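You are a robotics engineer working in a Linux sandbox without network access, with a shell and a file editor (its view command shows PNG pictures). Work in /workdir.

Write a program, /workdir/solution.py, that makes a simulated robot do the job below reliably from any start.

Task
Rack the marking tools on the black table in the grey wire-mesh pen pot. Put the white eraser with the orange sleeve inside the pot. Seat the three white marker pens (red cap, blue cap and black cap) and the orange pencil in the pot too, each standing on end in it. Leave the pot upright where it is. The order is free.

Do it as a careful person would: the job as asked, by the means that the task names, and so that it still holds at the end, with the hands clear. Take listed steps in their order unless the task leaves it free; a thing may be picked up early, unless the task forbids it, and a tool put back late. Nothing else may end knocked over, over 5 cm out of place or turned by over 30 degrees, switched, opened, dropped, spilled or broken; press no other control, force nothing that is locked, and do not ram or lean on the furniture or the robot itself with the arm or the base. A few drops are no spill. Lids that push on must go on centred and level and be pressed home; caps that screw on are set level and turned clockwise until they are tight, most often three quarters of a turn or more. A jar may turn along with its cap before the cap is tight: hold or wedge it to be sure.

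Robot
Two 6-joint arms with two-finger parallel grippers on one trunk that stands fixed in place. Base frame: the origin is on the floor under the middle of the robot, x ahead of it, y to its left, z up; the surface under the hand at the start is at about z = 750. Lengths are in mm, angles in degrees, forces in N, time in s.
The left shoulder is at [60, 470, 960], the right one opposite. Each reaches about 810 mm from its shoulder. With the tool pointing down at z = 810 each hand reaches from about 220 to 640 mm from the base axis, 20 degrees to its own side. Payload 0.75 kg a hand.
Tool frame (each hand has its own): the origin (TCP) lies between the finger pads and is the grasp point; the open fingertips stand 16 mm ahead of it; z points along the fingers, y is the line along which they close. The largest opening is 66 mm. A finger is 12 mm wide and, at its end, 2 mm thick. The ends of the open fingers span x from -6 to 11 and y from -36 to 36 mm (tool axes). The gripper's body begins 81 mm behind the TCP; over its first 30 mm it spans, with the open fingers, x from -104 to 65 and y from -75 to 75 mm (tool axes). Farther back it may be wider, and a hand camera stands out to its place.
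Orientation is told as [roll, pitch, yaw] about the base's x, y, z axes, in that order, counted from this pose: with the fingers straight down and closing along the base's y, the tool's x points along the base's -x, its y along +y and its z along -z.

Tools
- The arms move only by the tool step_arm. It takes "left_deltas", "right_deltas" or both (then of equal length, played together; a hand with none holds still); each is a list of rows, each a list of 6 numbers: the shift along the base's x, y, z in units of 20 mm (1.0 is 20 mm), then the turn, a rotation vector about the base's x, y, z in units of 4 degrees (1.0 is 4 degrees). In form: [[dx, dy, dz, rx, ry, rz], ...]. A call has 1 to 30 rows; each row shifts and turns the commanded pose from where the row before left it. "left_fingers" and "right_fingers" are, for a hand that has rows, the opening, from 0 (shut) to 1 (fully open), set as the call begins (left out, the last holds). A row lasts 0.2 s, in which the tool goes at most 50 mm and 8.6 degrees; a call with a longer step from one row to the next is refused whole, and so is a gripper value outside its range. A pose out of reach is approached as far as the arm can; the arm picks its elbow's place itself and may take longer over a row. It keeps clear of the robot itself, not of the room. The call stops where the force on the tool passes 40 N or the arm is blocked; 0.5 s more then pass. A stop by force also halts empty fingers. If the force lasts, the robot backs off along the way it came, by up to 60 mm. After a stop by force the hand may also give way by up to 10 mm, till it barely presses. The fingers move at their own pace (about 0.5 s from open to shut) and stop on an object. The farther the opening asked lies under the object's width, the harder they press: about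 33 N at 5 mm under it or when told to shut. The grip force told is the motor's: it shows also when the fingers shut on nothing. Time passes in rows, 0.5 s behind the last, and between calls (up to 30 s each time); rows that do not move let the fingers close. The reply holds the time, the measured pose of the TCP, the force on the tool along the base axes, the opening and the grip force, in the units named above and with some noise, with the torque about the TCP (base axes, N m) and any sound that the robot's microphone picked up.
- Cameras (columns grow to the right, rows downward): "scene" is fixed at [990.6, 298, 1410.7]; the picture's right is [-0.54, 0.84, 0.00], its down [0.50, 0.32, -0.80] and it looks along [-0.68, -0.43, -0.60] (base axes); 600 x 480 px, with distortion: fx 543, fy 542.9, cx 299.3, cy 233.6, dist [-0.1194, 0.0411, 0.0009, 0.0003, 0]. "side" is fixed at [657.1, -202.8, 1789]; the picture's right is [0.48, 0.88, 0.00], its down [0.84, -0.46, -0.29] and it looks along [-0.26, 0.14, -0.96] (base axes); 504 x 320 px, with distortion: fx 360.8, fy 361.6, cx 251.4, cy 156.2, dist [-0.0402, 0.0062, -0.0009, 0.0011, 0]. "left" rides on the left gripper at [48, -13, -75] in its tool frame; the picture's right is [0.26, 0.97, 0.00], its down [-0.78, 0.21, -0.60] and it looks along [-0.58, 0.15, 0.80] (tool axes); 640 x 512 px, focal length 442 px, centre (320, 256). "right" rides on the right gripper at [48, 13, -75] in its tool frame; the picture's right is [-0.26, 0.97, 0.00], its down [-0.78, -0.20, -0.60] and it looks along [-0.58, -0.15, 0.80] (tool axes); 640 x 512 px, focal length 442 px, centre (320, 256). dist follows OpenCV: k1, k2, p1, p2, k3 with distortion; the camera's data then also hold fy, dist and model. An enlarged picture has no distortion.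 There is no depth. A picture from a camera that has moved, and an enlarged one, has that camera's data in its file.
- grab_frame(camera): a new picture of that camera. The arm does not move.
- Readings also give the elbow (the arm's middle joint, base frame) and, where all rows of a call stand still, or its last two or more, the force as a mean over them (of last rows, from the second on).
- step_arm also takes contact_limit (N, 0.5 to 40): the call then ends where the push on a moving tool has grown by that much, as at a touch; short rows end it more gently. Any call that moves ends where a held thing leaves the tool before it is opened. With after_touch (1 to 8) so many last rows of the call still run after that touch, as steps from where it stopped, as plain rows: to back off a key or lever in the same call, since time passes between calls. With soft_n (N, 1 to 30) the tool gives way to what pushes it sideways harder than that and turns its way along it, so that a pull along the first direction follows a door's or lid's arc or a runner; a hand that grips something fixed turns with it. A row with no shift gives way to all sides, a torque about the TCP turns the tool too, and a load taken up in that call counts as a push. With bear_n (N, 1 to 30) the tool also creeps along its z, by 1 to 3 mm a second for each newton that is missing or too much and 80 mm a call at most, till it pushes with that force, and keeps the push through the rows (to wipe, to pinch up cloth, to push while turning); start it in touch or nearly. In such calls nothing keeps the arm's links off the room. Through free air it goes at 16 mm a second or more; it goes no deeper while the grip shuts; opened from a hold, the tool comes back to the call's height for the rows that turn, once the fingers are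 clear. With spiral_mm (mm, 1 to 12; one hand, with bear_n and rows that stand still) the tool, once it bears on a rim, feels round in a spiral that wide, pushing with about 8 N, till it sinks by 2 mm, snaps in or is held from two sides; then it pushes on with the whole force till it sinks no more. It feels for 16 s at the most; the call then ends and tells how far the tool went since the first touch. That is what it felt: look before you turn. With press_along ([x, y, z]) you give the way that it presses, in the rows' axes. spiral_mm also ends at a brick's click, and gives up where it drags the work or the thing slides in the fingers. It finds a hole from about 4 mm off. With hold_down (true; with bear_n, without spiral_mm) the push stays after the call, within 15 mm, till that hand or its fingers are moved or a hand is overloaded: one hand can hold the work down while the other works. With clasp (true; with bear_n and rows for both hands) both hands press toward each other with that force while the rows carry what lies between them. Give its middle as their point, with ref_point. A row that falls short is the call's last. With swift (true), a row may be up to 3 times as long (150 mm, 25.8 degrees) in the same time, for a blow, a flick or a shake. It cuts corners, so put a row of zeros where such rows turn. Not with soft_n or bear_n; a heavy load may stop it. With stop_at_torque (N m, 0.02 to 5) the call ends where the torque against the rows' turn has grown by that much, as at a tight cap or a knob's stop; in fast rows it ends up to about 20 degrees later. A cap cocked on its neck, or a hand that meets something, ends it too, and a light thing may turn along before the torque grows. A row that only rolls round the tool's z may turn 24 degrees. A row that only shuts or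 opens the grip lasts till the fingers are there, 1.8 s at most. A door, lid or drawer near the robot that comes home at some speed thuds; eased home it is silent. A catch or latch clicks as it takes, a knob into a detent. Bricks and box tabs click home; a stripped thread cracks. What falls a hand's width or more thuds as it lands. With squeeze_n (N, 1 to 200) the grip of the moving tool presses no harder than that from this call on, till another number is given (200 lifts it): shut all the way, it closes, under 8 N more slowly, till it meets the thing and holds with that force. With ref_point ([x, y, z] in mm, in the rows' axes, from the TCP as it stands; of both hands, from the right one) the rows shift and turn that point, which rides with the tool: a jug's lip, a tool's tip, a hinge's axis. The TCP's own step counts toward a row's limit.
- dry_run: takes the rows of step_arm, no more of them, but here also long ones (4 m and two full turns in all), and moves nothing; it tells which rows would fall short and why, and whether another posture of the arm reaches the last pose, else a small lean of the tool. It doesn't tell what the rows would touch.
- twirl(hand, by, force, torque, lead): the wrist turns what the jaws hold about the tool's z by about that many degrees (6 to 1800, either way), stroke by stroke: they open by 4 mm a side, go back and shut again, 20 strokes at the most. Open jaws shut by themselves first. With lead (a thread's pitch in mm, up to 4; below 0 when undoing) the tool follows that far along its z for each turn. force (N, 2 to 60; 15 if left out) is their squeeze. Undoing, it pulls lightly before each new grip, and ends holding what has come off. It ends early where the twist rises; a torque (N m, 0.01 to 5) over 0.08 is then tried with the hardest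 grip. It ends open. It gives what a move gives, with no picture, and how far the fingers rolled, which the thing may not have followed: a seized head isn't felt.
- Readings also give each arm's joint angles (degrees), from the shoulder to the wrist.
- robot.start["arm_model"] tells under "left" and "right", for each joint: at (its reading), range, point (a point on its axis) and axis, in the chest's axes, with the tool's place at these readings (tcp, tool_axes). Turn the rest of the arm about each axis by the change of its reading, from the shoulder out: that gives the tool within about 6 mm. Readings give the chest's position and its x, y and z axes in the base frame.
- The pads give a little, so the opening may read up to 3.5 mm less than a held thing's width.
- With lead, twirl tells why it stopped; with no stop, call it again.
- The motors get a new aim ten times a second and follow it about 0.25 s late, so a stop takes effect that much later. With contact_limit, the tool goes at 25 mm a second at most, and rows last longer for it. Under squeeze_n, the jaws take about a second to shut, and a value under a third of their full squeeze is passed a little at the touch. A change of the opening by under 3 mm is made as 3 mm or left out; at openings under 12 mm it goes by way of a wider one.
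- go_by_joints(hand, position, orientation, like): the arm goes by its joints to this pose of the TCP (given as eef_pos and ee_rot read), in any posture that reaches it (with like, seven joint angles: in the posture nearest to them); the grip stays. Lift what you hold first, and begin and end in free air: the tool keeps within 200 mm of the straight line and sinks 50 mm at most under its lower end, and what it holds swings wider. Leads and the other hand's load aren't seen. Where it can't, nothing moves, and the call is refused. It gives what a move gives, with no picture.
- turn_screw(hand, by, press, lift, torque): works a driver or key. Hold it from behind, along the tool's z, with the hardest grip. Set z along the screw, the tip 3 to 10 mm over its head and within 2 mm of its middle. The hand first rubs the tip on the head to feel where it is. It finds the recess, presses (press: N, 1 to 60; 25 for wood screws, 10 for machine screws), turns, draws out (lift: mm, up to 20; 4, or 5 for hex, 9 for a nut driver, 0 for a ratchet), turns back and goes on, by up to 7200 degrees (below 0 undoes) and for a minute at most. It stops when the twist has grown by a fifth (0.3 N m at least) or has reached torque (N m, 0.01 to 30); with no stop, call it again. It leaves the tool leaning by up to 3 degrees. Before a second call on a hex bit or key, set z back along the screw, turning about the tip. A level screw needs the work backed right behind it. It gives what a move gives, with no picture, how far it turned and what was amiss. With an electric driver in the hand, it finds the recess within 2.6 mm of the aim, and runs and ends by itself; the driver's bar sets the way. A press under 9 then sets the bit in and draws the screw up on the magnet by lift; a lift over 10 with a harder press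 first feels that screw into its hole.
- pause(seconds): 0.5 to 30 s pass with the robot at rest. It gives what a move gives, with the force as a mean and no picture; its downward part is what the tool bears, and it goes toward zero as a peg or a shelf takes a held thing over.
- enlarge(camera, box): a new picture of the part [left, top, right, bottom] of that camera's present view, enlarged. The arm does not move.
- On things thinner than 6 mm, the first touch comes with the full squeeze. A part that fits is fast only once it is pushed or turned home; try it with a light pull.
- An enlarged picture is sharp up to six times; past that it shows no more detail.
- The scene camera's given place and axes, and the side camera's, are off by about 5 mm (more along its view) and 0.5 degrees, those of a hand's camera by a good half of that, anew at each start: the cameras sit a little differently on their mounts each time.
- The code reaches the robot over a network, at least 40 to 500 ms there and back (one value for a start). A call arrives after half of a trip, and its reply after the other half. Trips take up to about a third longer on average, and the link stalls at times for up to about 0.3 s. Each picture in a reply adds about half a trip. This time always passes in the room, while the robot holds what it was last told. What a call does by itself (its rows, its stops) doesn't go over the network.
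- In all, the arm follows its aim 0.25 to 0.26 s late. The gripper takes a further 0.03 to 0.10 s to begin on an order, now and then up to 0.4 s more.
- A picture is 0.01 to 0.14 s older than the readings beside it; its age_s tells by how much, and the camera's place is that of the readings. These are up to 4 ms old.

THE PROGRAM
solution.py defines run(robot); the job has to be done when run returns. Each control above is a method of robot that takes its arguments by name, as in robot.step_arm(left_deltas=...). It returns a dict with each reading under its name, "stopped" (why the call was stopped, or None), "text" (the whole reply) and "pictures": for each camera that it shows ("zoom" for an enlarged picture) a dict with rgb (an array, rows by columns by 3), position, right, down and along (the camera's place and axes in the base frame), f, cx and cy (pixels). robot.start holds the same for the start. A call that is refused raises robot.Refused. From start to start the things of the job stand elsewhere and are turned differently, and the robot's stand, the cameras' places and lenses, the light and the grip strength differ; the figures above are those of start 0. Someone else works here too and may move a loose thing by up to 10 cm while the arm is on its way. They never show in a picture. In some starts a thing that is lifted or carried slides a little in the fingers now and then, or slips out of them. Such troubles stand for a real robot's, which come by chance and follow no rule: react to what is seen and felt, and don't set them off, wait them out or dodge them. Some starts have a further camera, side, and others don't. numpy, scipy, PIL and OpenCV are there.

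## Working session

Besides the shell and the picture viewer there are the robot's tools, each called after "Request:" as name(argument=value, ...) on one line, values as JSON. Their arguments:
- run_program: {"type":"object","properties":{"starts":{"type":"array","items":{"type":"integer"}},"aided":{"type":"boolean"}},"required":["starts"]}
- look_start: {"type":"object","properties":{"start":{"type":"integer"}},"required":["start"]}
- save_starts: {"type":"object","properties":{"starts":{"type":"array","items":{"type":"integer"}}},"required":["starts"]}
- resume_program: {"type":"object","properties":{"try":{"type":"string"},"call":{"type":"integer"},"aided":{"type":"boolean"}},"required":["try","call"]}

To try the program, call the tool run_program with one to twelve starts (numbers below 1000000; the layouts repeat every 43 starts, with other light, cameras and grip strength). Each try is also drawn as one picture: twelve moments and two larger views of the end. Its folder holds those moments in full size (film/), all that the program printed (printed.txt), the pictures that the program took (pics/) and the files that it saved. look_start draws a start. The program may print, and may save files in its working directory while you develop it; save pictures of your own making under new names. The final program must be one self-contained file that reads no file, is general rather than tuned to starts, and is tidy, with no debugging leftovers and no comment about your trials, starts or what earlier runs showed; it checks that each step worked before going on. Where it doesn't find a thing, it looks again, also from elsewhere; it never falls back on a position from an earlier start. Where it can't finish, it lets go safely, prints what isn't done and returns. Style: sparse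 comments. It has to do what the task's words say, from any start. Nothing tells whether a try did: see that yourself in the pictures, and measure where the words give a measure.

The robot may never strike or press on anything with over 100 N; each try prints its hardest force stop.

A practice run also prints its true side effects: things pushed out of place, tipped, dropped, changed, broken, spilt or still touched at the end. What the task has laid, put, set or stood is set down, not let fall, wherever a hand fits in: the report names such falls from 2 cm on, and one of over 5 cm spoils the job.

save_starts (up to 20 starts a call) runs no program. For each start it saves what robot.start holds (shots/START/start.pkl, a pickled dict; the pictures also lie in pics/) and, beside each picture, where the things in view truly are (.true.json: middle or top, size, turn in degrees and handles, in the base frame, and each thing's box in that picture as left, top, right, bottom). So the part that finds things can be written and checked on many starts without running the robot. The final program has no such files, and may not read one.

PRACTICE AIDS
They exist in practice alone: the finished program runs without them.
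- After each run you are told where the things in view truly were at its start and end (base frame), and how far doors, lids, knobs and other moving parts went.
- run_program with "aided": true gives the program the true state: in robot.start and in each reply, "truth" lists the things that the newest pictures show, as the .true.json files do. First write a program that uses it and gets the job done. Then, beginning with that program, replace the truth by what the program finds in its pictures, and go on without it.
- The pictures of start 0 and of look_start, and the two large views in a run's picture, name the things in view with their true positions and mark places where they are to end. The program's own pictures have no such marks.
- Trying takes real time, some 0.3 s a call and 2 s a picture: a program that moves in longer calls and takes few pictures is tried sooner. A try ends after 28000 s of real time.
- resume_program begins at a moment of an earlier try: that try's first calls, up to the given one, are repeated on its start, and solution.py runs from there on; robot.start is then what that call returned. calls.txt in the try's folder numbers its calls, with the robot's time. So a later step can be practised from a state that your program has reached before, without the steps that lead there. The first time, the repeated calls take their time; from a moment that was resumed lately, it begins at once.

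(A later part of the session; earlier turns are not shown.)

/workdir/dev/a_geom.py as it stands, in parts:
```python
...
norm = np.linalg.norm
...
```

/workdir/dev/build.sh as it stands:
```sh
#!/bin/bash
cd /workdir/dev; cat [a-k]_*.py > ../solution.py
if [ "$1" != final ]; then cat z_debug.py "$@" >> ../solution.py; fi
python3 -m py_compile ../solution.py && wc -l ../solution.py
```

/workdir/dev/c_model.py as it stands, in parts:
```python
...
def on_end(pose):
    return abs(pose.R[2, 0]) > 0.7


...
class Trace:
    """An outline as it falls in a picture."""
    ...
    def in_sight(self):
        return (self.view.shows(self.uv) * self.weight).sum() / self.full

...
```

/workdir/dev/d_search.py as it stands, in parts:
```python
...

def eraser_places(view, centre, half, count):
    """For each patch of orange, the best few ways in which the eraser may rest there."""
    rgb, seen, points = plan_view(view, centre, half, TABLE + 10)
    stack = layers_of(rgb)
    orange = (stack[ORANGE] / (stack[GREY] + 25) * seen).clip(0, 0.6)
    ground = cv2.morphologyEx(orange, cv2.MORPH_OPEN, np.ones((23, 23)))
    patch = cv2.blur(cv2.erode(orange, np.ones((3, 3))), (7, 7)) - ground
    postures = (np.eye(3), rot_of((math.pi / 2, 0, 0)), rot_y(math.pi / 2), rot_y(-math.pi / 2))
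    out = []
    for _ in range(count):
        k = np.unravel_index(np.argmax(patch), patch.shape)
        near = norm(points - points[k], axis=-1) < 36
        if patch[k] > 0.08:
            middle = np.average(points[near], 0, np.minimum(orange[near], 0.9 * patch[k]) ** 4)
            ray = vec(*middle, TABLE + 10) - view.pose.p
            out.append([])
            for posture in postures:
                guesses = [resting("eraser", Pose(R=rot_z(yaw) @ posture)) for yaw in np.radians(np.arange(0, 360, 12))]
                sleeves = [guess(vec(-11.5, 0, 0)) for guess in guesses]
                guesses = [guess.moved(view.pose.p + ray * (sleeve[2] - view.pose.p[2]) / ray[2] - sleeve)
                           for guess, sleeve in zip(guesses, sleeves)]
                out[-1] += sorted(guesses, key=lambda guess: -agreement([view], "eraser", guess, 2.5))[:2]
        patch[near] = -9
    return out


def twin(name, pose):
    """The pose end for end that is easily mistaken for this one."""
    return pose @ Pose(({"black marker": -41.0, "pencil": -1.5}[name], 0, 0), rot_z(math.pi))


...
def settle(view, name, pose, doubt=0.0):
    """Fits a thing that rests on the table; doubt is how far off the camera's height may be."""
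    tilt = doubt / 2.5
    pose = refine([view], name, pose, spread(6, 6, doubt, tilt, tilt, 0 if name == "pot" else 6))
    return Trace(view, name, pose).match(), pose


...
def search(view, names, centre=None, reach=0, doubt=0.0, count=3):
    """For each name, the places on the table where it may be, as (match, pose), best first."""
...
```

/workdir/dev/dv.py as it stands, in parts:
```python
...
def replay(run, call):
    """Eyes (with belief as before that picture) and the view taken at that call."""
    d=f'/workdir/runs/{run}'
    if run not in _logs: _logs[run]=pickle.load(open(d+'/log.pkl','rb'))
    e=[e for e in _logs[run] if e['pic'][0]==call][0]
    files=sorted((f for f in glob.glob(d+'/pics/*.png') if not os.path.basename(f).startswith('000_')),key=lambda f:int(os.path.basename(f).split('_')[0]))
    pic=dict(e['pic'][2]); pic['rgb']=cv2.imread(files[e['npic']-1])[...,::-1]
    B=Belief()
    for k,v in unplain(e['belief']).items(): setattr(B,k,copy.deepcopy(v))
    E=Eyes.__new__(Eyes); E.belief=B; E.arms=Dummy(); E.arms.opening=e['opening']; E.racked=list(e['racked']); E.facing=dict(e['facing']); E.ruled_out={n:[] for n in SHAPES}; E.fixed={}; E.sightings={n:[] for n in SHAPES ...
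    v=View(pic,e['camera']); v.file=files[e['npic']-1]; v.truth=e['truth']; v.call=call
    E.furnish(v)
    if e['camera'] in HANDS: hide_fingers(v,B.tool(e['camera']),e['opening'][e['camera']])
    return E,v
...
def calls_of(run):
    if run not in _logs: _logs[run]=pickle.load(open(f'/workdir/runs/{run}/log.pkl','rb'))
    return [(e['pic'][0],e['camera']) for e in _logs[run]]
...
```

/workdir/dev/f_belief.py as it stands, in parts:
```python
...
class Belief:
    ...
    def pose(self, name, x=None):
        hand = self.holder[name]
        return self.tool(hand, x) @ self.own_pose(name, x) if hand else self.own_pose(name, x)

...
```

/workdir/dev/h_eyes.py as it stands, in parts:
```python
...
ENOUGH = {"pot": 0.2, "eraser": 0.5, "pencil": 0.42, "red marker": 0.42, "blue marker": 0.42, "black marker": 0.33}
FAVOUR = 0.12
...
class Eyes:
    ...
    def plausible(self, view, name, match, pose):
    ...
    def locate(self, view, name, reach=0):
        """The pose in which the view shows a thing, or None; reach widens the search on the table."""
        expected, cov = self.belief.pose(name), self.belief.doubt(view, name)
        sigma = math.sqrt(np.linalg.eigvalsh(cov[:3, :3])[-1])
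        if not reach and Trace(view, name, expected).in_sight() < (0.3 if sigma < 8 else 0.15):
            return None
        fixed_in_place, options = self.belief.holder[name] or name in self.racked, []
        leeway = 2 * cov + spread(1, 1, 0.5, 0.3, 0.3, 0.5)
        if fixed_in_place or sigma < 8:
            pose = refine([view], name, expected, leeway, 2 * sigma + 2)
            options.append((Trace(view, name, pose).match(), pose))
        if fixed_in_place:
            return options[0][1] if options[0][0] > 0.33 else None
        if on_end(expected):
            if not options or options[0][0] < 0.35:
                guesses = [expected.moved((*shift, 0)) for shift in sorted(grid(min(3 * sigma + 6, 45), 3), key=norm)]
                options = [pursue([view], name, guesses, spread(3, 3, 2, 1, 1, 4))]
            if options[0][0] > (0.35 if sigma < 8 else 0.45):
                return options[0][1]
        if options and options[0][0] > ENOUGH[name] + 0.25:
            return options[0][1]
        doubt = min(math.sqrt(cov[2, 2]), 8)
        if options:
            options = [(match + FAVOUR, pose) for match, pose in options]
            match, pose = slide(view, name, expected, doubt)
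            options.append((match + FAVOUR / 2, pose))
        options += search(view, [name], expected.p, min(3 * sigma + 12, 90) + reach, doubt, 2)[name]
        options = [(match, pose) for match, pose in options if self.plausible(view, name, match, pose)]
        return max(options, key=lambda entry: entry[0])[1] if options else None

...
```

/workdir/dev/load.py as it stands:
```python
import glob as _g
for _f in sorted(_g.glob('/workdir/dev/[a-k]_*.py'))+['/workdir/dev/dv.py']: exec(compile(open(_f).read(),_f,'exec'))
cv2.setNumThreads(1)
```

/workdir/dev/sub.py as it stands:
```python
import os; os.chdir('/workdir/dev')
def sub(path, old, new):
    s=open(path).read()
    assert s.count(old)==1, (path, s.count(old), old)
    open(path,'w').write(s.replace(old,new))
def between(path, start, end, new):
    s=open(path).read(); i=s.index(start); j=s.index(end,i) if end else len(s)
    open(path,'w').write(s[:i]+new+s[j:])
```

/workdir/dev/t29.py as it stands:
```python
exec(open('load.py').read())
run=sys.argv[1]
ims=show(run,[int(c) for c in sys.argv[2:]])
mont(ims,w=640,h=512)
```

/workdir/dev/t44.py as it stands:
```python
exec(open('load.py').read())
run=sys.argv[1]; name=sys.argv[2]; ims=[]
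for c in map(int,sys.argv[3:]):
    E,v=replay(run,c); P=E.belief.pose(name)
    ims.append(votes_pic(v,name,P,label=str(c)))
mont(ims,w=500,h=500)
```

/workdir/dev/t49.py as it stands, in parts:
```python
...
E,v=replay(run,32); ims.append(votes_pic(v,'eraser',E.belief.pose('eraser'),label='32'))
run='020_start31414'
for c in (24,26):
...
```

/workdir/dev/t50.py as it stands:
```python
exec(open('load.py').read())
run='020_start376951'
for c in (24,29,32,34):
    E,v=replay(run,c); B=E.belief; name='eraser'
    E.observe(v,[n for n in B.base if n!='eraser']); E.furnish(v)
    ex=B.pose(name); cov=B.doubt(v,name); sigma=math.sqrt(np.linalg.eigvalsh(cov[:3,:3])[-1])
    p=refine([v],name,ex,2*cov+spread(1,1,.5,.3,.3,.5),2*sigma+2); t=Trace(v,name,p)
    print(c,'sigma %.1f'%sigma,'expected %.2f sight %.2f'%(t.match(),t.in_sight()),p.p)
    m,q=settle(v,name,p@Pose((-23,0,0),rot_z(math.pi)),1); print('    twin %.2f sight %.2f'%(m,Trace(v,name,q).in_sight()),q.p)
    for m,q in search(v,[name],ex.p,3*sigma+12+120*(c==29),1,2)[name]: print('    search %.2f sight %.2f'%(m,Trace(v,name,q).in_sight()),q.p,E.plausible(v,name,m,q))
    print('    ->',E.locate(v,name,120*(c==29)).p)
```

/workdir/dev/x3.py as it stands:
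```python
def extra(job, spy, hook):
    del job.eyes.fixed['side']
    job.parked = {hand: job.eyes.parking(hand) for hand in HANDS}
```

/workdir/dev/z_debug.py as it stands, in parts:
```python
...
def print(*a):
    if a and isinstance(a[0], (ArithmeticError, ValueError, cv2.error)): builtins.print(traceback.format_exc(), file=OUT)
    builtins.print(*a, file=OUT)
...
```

```bash
cd /workdir/dev && cat > t51.py <<'EOF'
exec(open('load.py').read())
import inspect, textwrap
src=open('d_search.py').read(); src=src[src.index('def eraser_places'):src.index('def twin')]
variants={'0.9':src,'0.6':src.replace('0.9 * patch','0.6 * patch'),'0.4':src.replace('0.9 * patch','0.4 * patch'),'0.6,3':src.replace('0.9 * patch','0.6 * patch').replace('2.5))[:2]','3.5))[:3]')}
runs=sorted(os.path.basename(d) for d in glob.glob('/workdir/runs/0[12][0689]_*') if os.path.exists(d+'/log.pkl') and not d.split('/')[-1].startswith('010'))[int(sys.argv[1])::2]
hits={k:[] for k in variants}; rng=np.random.default_rng(0)
for run in runs:
    cs=[(c,cam) for c,cam in calls_of(run) if 5<c<110]
    n=0
    for c,cam in cs:
        E,v=replay(run,c); B=E.belief
        if 'eraser' not in B.base or B.holder['eraser'] or 'eraser' in E.racked: continue
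        T=[t for t in v.truth if t['name']=='eraser']
        if Trace(v,'eraser',B.pose('eraser')).in_sight()<.9 or not T or norm(B.pose('eraser').p-T[0]['centre'])>14: continue
        m,p=settle(v,'eraser',B.pose('eraser'),2)
        if m<.55: continue
        n+=1
        if n>7: break
        ctr=p.p+np.r_[rng.uniform(-20,20,2),0]; row=[]
        for k,s in variants.items():
            exec(s,globals()); o=search(v,['eraser'],ctr,50,2,1)['eraser']
            ok=bool(o) and norm(o[0][1].p-p.p)<4; hits[k].append(ok); row.append(ok)
        if not all(row): print(run,c,cam,'m%.2f'%m,'end' if on_end(p) else '',row,flush=True)
print({k:(sum(h),len(h)) for k,h in hits.items()})
EOF
(timeout 570 python3 t51.py 0 > /tmp/e0.txt & timeout 570 python3 t51.py 1 > /tmp/e1.txt; wait); cat /tmp/e0.txt /tmp/e1.txt
```

```text
016_start17 26 right m0.70  [np.False_, np.False_, np.False_, np.True_]
016_start17 70 left m0.77  [np.True_, np.False_, np.False_, np.False_]
016_start17 99 left m0.75 end [np.False_, np.False_, np.False_, np.False_]
016_start23 18 right m0.72  [np.False_, np.False_, np.False_, np.True_]
016_start23 25 right m0.60  [np.False_, np.False_, np.False_, np.False_]
016_start23 66 left m0.56 end [np.True_, np.False_, np.False_, np.False_]
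016_start23 72 scene m0.79 end [np.True_, np.True_, np.False_, np.True_]
016_start25 21 left m0.85  [np.True_, np.True_, np.False_, np.True_]
016_start25 55 left m0.60 end [np.True_, np.True_, np.True_, np.False_]
016_start25 60 left m0.60 end [np.True_, np.False_, np.False_, np.False_]
016_start3 54 left m0.83  [np.True_, np.True_, np.False_, np.True_]
016_start3 59 left m0.83  [np.False_, np.True_, np.True_, np.True_]
018_start4311 19 right m0.68  [np.True_, np.True_, np.False_, np.True_]
018_start4311 60 right m0.68 end [np.False_, np.False_, np.False_, np.False_]
018_start4311 63 right m0.69 end [np.False_, np.False_, np.False_, np.False_]
018_start45 10 left m0.60  [np.False_, np.False_, np.False_, np.False_]
018_start45 50 left m0.59  [np.False_, np.False_, np.False_, np.False_]
018_start45 81 left m0.60 end [np.True_, np.True_, np.True_, np.False_]
018_start45 86 left m0.65 end [np.False_, np.True_, np.True_, np.True_]
018_start47 9 right m0.80  [np.True_, np.True_, np.False_, np.True_]
018_start47 67 left m0.63 end [np.True_, np.False_, np.False_, np.False_]
018_start47 72 left m0.62 end [np.True_, np.True_, np.False_, np.True_]
018_start50 20 left m0.75  [np.True_, np.False_, np.False_, np.False_]
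018_start50 49 left m0.74  [np.True_, np.False_, np.True_, np.False_]
018_start50 79 left m0.65 end [np.True_, np.False_, np.True_, np.False_]
018_start50 82 left m0.63 end [np.False_, np.False_, np.False_, np.False_]
018_start50 84 left m0.60 end [np.False_, np.False_, np.False_, np.False_]
018_start860018 70 left m0.58 end [np.True_, np.False_, np.False_, np.False_]
019_start102 17 right m0.70  [np.True_, np.True_, np.False_, np.True_]
019_start102 53 right m0.61 end [np.False_, np.True_, np.False_, np.True_]
019_start102 55 right m0.65 end [np.False_, np.True_, np.False_, np.True_]
019_start140 10 right m0.86  [np.True_, np.True_, np.True_, np.False_]
019_start140 19 right m0.67  [np.False_, np.False_, np.False_, np.False_]
019_start140 24 right m0.71  [np.True_, np.False_, np.False_, np.False_]
019_start140 51 right m0.65 end [np.True_, np.True_, np.False_, np.True_]
019_start140 53 right m0.66 end [np.False_, np.False_, np.False_, np.False_]
019_start149 52 right m0.77  [np.False_, np.True_, np.True_, np.True_]
019_start860018 24 right m0.69  [np.True_, np.True_, np.False_, np.True_]
019_start860018 56 left m0.56 end [np.False_, np.False_, np.False_, np.False_]
019_start860018 70 left m0.59 end [np.True_, np.False_, np.False_, np.False_]
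019_start95 20 left m0.67  [np.True_, np.False_, np.False_, np.False_]
019_start95 84 left m0.56 end [np.True_, np.False_, np.False_, np.False_]
020_start268853 70 left m0.77  [np.True_, np.True_, np.False_, np.True_]
020_start268853 75 left m0.64  [np.False_, np.False_, np.False_, np.False_]
020_start268853 100 left m0.68 end [np.True_, np.True_, np.False_, np.True_]
020_start376951 21 left m0.79  [np.True_, np.True_, np.False_, np.True_]
020_start376951 70 left m0.57  [np.False_, np.False_, np.False_, np.False_]
020_start376951 102 left m0.73 end [np.False_, np.False_, np.False_, np.False_]
020_start376951 105 left m0.72 end [np.False_, np.True_, np.True_, np.True_]
020_start654159 87 right m0.70 end [np.True_, np.False_, np.True_, np.False_]
020_start724985 51 right m0.62 end [np.True_, np.True_, np.False_, np.True_]
020_start724985 56 right m0.58 end [np.True_, np.False_, np.False_, np.True_]
020_start778820 10 right m0.84  [np.False_, np.True_, np.True_, np.True_]
020_start778820 71 left m0.68 end [np.False_, np.False_, np.False_, np.True_]
020_start968127 21 left m0.76  [np.True_, np.False_, np.False_, np.False_]
020_start968127 54 left m0.63 end [np.True_, np.True_, np.True_, np.False_]
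{'0.9': (np.int64(102), 126), '0.6': (np.int64(94), 126), '0.4': (np.int64(82), 126), '0.6,3': (np.int64(94), 126)}
016_start2 53 left m0.78  [np.True_, np.True_, np.False_, np.True_]
016_start2 103 left m0.57 end [np.False_, np.False_, np.False_, np.False_]
016_start24 21 right m0.72  [np.True_, np.True_, np.False_, np.True_]
016_start24 68 left m0.71  [np.False_, np.False_, np.False_, np.False_]
016_start24 73 left m0.61  [np.False_, np.True_, np.True_, np.True_]
016_start24 101 left m0.57 end [np.False_, np.False_, np.False_, np.False_]
016_start27 37 right m0.66  [np.False_, np.False_, np.True_, np.False_]
016_start27 75 right m0.62 end [np.False_, np.True_, np.True_, np.True_]
016_start29 20 right m0.75  [np.False_, np.False_, np.False_, np.False_]
016_start29 49 left m0.76  [np.True_, np.False_, np.False_, np.False_]
016_start29 54 left m0.71  [np.False_, np.False_, np.False_, np.False_]
016_start4 27 right m0.82  [np.True_, np.True_, np.False_, np.True_]
018_start4312 79 left m0.70 end [np.False_, np.False_, np.False_, np.False_]
018_start46 33 left m0.71  [np.True_, np.False_, np.False_, np.True_]
018_start46 65 left m0.81  [np.True_, np.True_, np.False_, np.True_]
018_start48 20 right m0.70  [np.True_, np.True_, np.False_, np.True_]
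018_start48 22 right m0.75  [np.True_, np.True_, np.False_, np.True_]
018_start48 51 right m0.56 end [np.True_, np.True_, np.False_, np.True_]
018_start48 53 right m0.61 end [np.True_, np.True_, np.False_, np.True_]
018_start52 48 left m0.75  [np.True_, np.True_, np.False_, np.False_]
018_start52 53 left m0.66  [np.True_, np.True_, np.False_, np.True_]
018_start860019 24 right m0.57  [np.True_, np.False_, np.True_, np.True_]
018_start860019 55 right m0.69 end [np.False_, np.False_, np.False_, np.False_]
018_start860019 58 right m0.68 end [np.False_, np.True_, np.True_, np.True_]
018_start860019 60 right m0.69 end [np.False_, np.False_, np.True_, np.False_]
019_start147 19 right m0.69  [np.True_, np.False_, np.False_, np.False_]
019_start147 24 right m0.69  [np.True_, np.True_, np.False_, np.True_]
019_start147 70 left m0.60 end [np.True_, np.False_, np.False_, np.True_]
019_start50 20 left m0.74  [np.True_, np.False_, np.False_, np.False_]
019_start50 49 left m0.73  [np.True_, np.False_, np.True_, np.False_]
019_start50 54 left m0.82  [np.True_, np.True_, np.False_, np.True_]
019_start50 78 left m0.80 end [np.True_, np.False_, np.False_, np.False_]
019_start91 52 right m0.61 end [np.False_, np.True_, np.True_, np.True_]
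019_start98 25 left m0.67  [np.True_, np.False_, np.True_, np.False_]
020_start556787 26 right m0.62  [np.False_, np.False_, np.False_, np.False_]
020_start556787 69 left m0.57 end [np.True_, np.True_, np.True_, np.False_]
020_start684704 20 right m0.79  [np.True_, np.True_, np.False_, np.True_]
020_start684704 56 scene m0.78 end [np.True_, np.True_, np.False_, np.True_]
020_start776839 68 left m0.55 end [np.False_, np.False_, np.False_, np.False_]
020_start776839 72 scene m0.69 end [np.True_, np.True_, np.False_, np.True_]
020_start834820 20 right m0.74  [np.True_, np.True_, np.False_, np.True_]
020_start834820 69 left m0.57 end [np.True_, np.True_, np.False_, np.True_]
{'0.9': (np.int64(107), 122), '0.6': (np.int64(102), 122), '0.4': (np.int64(90), 122), '0.6,3': (np.int64(103), 122)}
```

```bash
cd /workdir/dev && python3 - <<'EOF'
from sub import *
sub('d_search.py','{"black marker": -41.0, "pencil": -1.5}[name]','{"black marker": -41.0, "pencil": -1.5, "eraser": -23.0}[name]')
sub('h_eyes.py','''            options.append((match + FAVOUR / 2, pose))
''','''            options.append((match + FAVOUR / 2, pose))
            if name == "eraser" and not on_end(pose):
                options.append(settle(view, name, twin(name, pose), doubt))
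''')
sub('h_eyes.py','''        options = [(match, pose) for match, pose in options if self.plausible(view, name, match, pose)]
''','''        options = [(match + 0.3 * Trace(view, name, pose).in_sight(), pose)
                   for match, pose in options if self.plausible(view, name, match, pose)]
''')
EOF
python3 t50.py | grep -E 'sigma|->'; python3 - <<'EOF'
exec(open('/workdir/dev/load.py').read())
EOF
grep -hE "^lay " ../runs/0[12][0689]_*/dbg.txt | wc -l; grep -B1 -A1 -E "^lay (black|red|blue|pencil)" ../runs/020_*/dbg.txt | grep -E " t=" | grep -E '(bla|red|blu|pen)\[ *-?[0-9]{2}\.|(bla|red|blu|pen)\[ *-?[0-9.]+ +-?[0-9]{2}\.' | cut -c9-170
```

```text
24 sigma 1.4 expected 0.72 sight 0.61 [577.7 154.  757.6]
    -> [577.7 154.  757.6]
29 sigma 1.1 expected 0.45 sight 1.00 [560.9 139.1 756.1]
    -> [560.9 139.1 756.1]
32 sigma 1.2 expected 0.65 sight 0.72 [560.1 138.9 756.6]
    -> [577.2 153.7 756.9]
34 sigma 0.8 expected 0.54 sight 0.84 [560.7 139.1 756.5]
    -> [577.7 153.8 756.8]
483
020_start989230/dbg.txt-[99] t=238 left: bla[ 21.4 -39.6   0. ] m0.60; blu[-2.6  2.7  0.1] m0.80; pot[-2.8  1.4 -0.6] m0.55; red[-4.2  2.9  0.1] m0.95
020_start989230/dbg.txt-[136] t=290 left: bla[  3.1 -51.2   0. ] m0.39; pot[-2.6  1.  -0.6] m0.24; red[-2.6  2.  -0. ] m0.71
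```

```bash
cd /workdir/dev && python3 - <<'EOF'
from sub import *
sub('h_eyes.py','''            if name == "eraser" and not on_end(pose):
                options.append(settle(view, name, twin(name, pose), doubt))
''','''            if name == "eraser" and not on_end(expected):
                options.append(settle(view, name, twin(name, expected), doubt))
''')
EOF
python3 t50.py | grep -E '\->'; grep -E "bla\[|^=====|^lay black" ../runs/020_start989230/dbg.txt | grep -v pursue | sed -E 's/(blu|era|pen|pot|red)\[[^]]*\] m[-0-9.]+;? ?//g' | cut -c1-110 | head -48;  python3 t44.py 020_start989230 "black marker" 99 102 136 138 2>&1 | tail -1
```

```text
    -> [577.7 154.  757.6]
    -> [578.  153.9 756. ]
    -> [577.3 153.8 756.8]
    -> [577.8 153.9 756.7]
lay black marker [ 458.7 -127.   759. ]
[3] discover pot[-2.5 -7.7 -0. ]; era[-5.4  5.9  0. ]; pen[ 0.9 -6.3  0.6]; red[-4.6 -4.4  0. ]; blu[-2.5 -5.9
[3] t=4 scene: bla[ 0.2  2.1 -0. ] m0.81; 
[4] t=4 side: bla[ 1.6  3.1 -0. ] m0.86; 
===== eraser
[6] t=38 right: bla[-0.7  1.   0. ] m0.64; 
[8] t=44 right: bla[ 0.1  1.3 -0. ] m0.83; 
[11] t=51 right: bla[0.1 1.7 0. ] m0.63; 
[14] t=63 right: bla[-0.3  2.7  0. ] m0.80; 
[18] t=78 right: bla[-0.3  2.7  0. ] m0.88; 
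[20] t=84 right: bla[-0.5  2.4  0. ] m0.53; 
[36] t=103 scene: bla[-0.6  1.6 -0. ] m0.76; era[-3.   1.6 -2.2] az-178 el4 (T yaw0 tilt1 z807) m0.70; 
[37] t=103 side: bla[ 0.8  1.9 -0.1] m0.84; era[-1.3  2.1 -2.4] az-179 el2 (T yaw0 tilt1 z807) m0.71
[41] t=120 scene: bla[ 0.9  2.  -0.1] m0.70; era[-0.1  1.1 -0.1] az-2 el89 (T yaw157 tilt88 z809) m0.82; 
[42] t=120 side: bla[ 0.2  2.3 -0.1] m0.81; era[-1.1  1.9 -0.9] az-1 el89 (T yaw157 tilt88 z809) m0.76
===== eraser
[54] t=149 right: bla[-0.1  2.4 -0.1] m0.81; 
[55] t=149 scene: bla[-0.4  2.5 -0.1] m0.76; era[-2.1  1.6 -0. ] az52 el90 (T yaw166 tilt90 z750) m0.64
[57] t=150 right: bla[-0.2  2.3 -0.1] m0.64; era[-2.2  1.6 -0.1] az56 el90 (T yaw166 tilt90 z750) m0.63; 
[63] t=159 right: bla[-0.1  2.2 -0.1] m0.81; era[-2.1  2.1 -1.4] az-100 el89 (T yaw-105 tilt90 z811) m0.64
[64] t=159 scene: bla[-0.2  2.1 -0.1] m0.79; era[-2.2  2.3 -1.6] az-77 el90 (T yaw-105 tilt90 z811) m0.75
[65] t=159 side: bla[-0.2  2.2 -0.1] m0.90; era[-2.4  2.7 -2. ] az-65 el90 (T yaw-105 tilt90 z811) m0.75
[68] t=164 scene: bla[-0.9  2.4 -0.1] m0.81; era[-2.9  0.8 -2.4] az44 el89 (T yaw-137 tilt90 z886) m0.62; 
===== red marker
[92] t=211 left: bla[-1.4  3.4 -0.1] m0.66; 
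lay black marker [ 484.2 -171.3  759.1]
[99] t=238 left: bla[ 21.4 -39.6   0. ] m0.60; 
===== red marker
lay black marker [ 465.2 -169.3  761.2]
[136] t=290 left: bla[  3.1 -51.2   0. ] m0.39; 
[149] t=305 left: bla[  2.9 -50.5   0. ] m0.43; 
lay black marker [ 459.8 -127.7  759.2]
[154] t=317 left: bla[-1.6  3.1  0. ] m0.75; 
[155] t=317 scene: bla[-1.8  2.5 -0. ] m0.84; red[-2.4 -2.6  2.5] az103 el89 (T yaw-71 tilt92 z903) m0.87
[156] t=317 side: bla[-2.   2.7 -0. ] m0.98; red[-3.3 -1.6  1.4] az107 el88 (T yaw-71 tilt92 z903) m0.53
[158] t=320 left: bla[-2.   2.8 -0. ] m0.79; 
[159] t=320 scene: bla[-2.1  2.7 -0.1] m0.84; red[-2.4 -2.2  2.6] az-43 el90 (T yaw-74 tilt91 z901) m0.87
[160] t=320 side: bla[-2.2  2.8 -0.1] m0.98; red[-3.2 -1.   1.5] az-24 el90 (T yaw-74 tilt91 z901) m0.38
[163] t=324 left: bla[-2.2  2.8 -0.1] m0.76
[164] t=324 left: bla[-2.2  2.8 -0.1] m0.75
[165] t=324 scene: bla[-2.2  2.7 -0.1] m0.87; red[-3.5 -2.   2.2] az173 el90 (T yaw-38 tilt91 z862) m0.87
[166] t=324 side: bla[-2.2  2.8 -0.1] m0.98; red[-3.9 -1.5  1.7] az165 el90 (T yaw-38 tilt91 z862) m0.39
[170] t=330 left: bla[-2.2  2.8 -0.1] m0.88
[171] t=330 left: bla[-2.2  2.8 -0.1] m0.89
[172] t=330 scene: bla[-2.2  2.7 -0.1] m0.89; red[-3.5 -1.1  1.5] az-57 el90 (T yaw-97 tilt90 z798) m0.69
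[173] t=330 side: bla[-2.2  2.7 -0.1] m0.97; 
===== blue marker
[202] t=380 side: bla[-2.4  2.8 -0.1] m0.98; 
```

```bash
cd /workdir/dev && python3 t29.py 020_start989230 99 136 149 154
```

```text
(no output)
```

View /tmp/a.jpg

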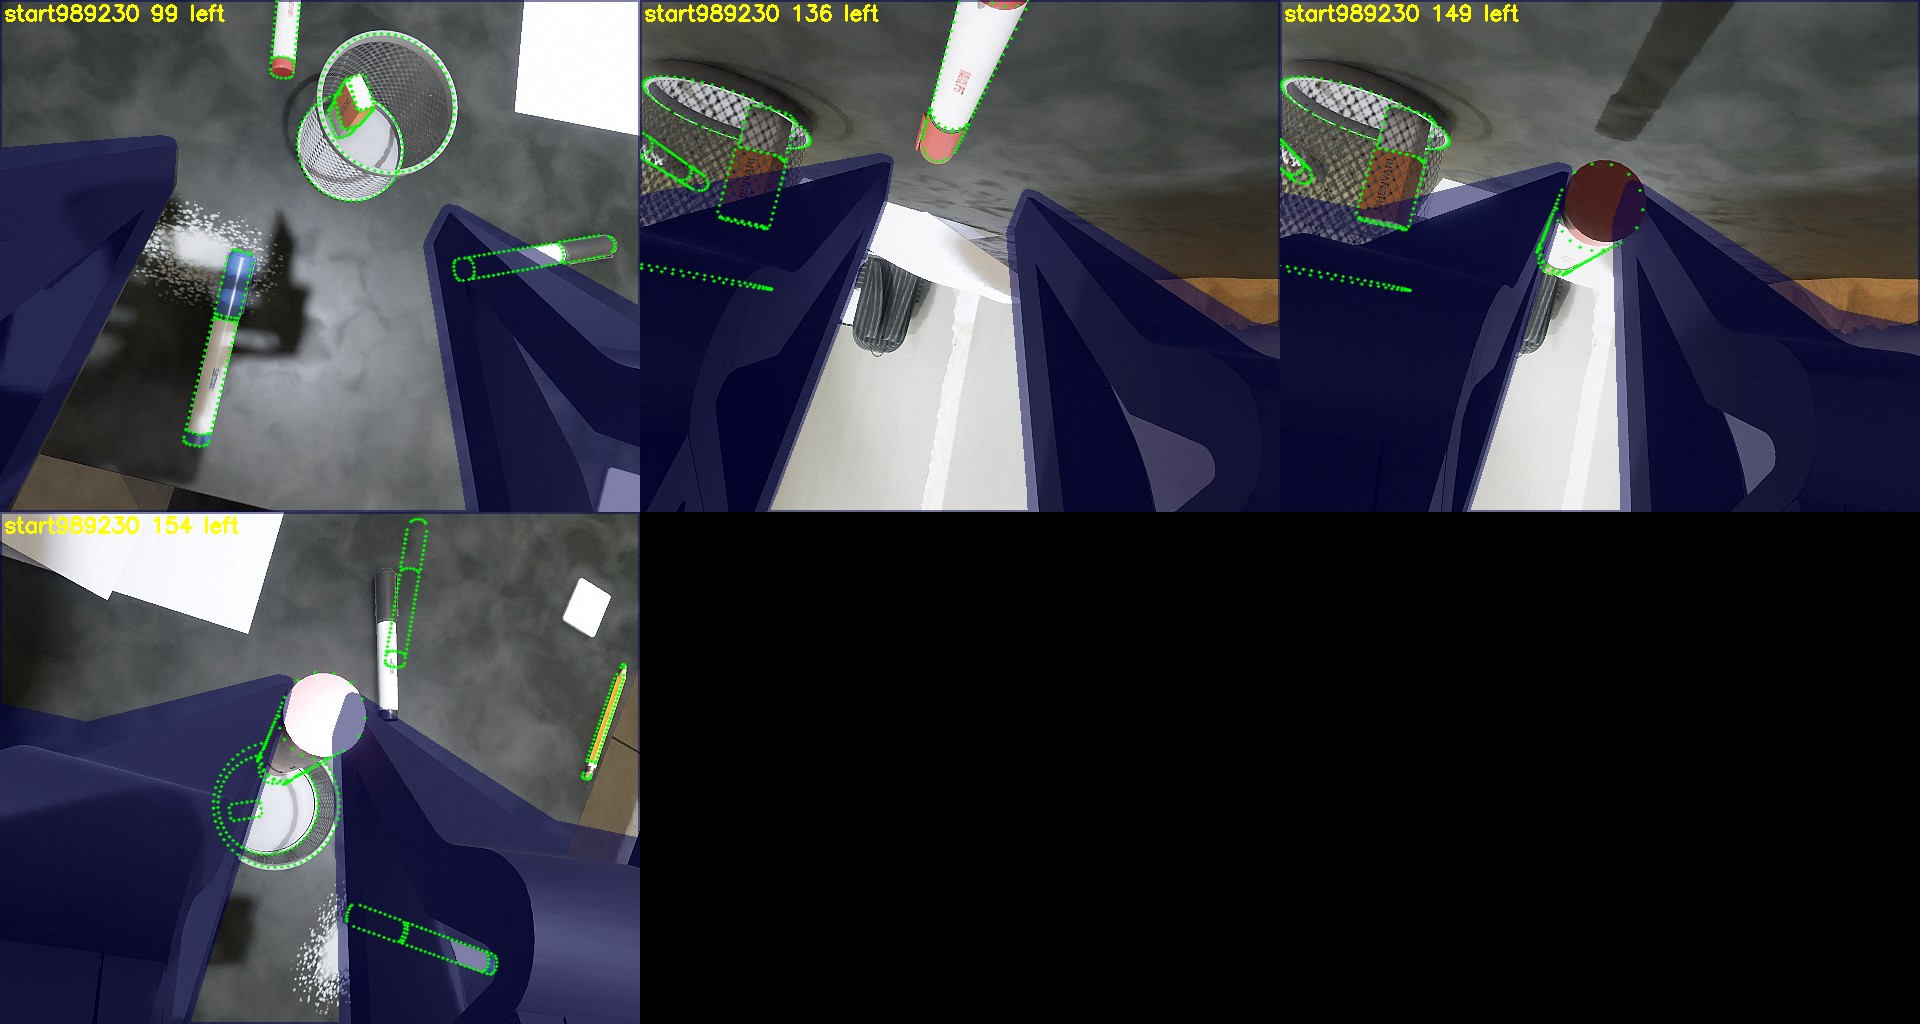

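```bash
cd /workdir/dev && python3 - <<'EOF'
from sub import *
sub('h_eyes.py','''        if not reach and Trace(view, name, expected).in_sight() < (0.3 if sigma < 8 else 0.15):
            return None
''','''        sight = 1 if reach else Trace(view, name, expected).in_sight()
        if sight < (0.3 if sigma < 8 else 0.15):
            return None
''')
sub('h_eyes.py','''            return options[0][1]
        doubt = min(math.sqrt(cov[2, 2]), 8)
''','''            return options[0][1]
        if options and sight < 0.7 and name != "pot":
            return options[0][1] if options[0][0] > ENOUGH[name] - FAVOUR else None
        doubt = min(math.sqrt(cov[2, 2]), 8)
''')
EOF
sed -n '/    def locate/,/    def turn_about/p' h_eyes.py; ./build.sh
```

```text
    def locate(self, view, name, reach=0):
        """The pose in which the view shows a thing, or None; reach widens the search on the table."""
        expected, cov = self.belief.pose(name), self.belief.doubt(view, name)
        sigma = math.sqrt(np.linalg.eigvalsh(cov[:3, :3])[-1])
        sight = 1 if reach else Trace(view, name, expected).in_sight()
        if sight < (0.3 if sigma < 8 else 0.15):
            return None
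        fixed_in_place, options = self.belief.holder[name] or name in self.racked, []
        leeway = 2 * cov + spread(1, 1, 0.5, 0.3, 0.3, 0.5)
        if fixed_in_place or sigma < 8:
            pose = refine([view], name, expected, leeway, 2 * sigma + 2)
            options.append((Trace(view, name, pose).match(), pose))
        if fixed_in_place:
            return options[0][1] if options[0][0] > 0.33 else None
        if on_end(expected):
            if not options or options[0][0] < 0.35:
                guesses = [expected.moved((*shift, 0)) for shift in sorted(grid(min(3 * sigma + 6, 45), 3), key=norm)]
                options = [pursue([view], name, guesses, spread(3, 3, 2, 1, 1, 4))]
            if options[0][0] > (0.35 if sigma < 8 else 0.45):
                return options[0][1]
        if options and options[0][0] > ENOUGH[name] + 0.25:
            return options[0][1]
        if options and sight < 0.7 and name != "pot":
            return options[0][1] if options[0][0] > ENOUGH[name] - FAVOUR else None
        doubt = min(math.sqrt(cov[2, 2]), 8)
        if options:
            options = [(match + FAVOUR, pose) for match, pose in options]
            match, pose = slide(view, name, expected, doubt)
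            options.append((match + FAVOUR / 2, pose))
            if name == "eraser" and not on_end(expected):
                options.append(settle(view, name, twin(name, expected), doubt))
        options += search(view, [name], expected.p, min(3 * sigma + 12, 90) + reach, doubt, 2)[name]
        options = [(match + 0.3 * Trace(view, name, pose).in_sight(), pose)
                   for match, pose in options if self.plausible(view, name, match, pose)]
        return max(options, key=lambda entry: entry[0])[1] if options else None

    def turn_about(self, view, name, pose):
2293 ../solution.py
```

```bash
cd /workdir/dev && python3 - <<'EOF'
from sub import *
sub('h_eyes.py','''        if options and sight < 0.7 and name != "pot":
            return options[0][1] if options[0][0] > ENOUGH[name] - FAVOUR else None
''','')
sub('h_eyes.py','''        options += search(view, [name], expected.p, min(3 * sigma + 12, 90) + reach, doubt, 2)[name]
''','''        if sight > 0.7 or sigma >= 8 or name == "pot":
            options += search(view, [name], expected.p, min(3 * sigma + 12, 90) + reach, doubt, 2)[name]
''')
EOF
cat > t52.py <<'EOF'
exec(open('load.py').read())
for run,c,name in (('020_start989230',99,'black marker'),('020_start968127',94,'red marker'),('020_start376951',24,'eraser'),('020_start376951',29,'eraser'),('020_start31414',28,'black marker')):
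    E,v=replay(run,c); p=E.locate(v,name); print(run,c,'sight %.2f'%Trace(v,name,E.belief.pose(name)).in_sight(),E.belief.pose(name).p,p and p.p)
EOF
python3 t52.py; ./build.sh
```

```text
020_start989230 99 sight 0.31 [ 460.5 -126.7  759. ] [ 461.2 -127.7  760.1]
020_start968127 94 sight 0.78 [541.6 285.8 759.1] [510.4 355.4 759.9]
020_start376951 24 sight 0.61 [578.2 153.4 756. ] [577.7 154.  757.6]
020_start376951 29 sight 1.00 [560.6 139.4 756. ] [577.5 153.7 755.7]
020_start31414 28 sight 0.39 [ 452.3 -193.4  759. ] [ 461.7 -186.9  759. ]
2292 ../solution.py
```

```bash
cd /workdir/dev && ./build.sh x3.py; python3 -c "
print([(n,n%43) for n in [882168, 489240, 814651, 990181, 262150, 945662, 165470, 390853, 259550, 400253, 571174, 602820, 262442, 14751, 767701, 228257, 428977, 294058, 191920, 910596, 168357, 799936, 836869, 76425]])"
```

```text
2295 ../solution.py
[(882168, 23), (489240, 29), (814651, 16), (990181, 20), (262150, 22), (945662, 6), (165470, 6), (390853, 26), (259550, 2), (400253, 9), (571174, 5), (602820, 3), (262442, 13), (14751, 2), (767701, 22), (228257, 13), (428977, 9), (294058, 24), (191920, 11), (910596, 28), (168357, 12), (799936, 7), (836869, 3), (76425, 14)]
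```

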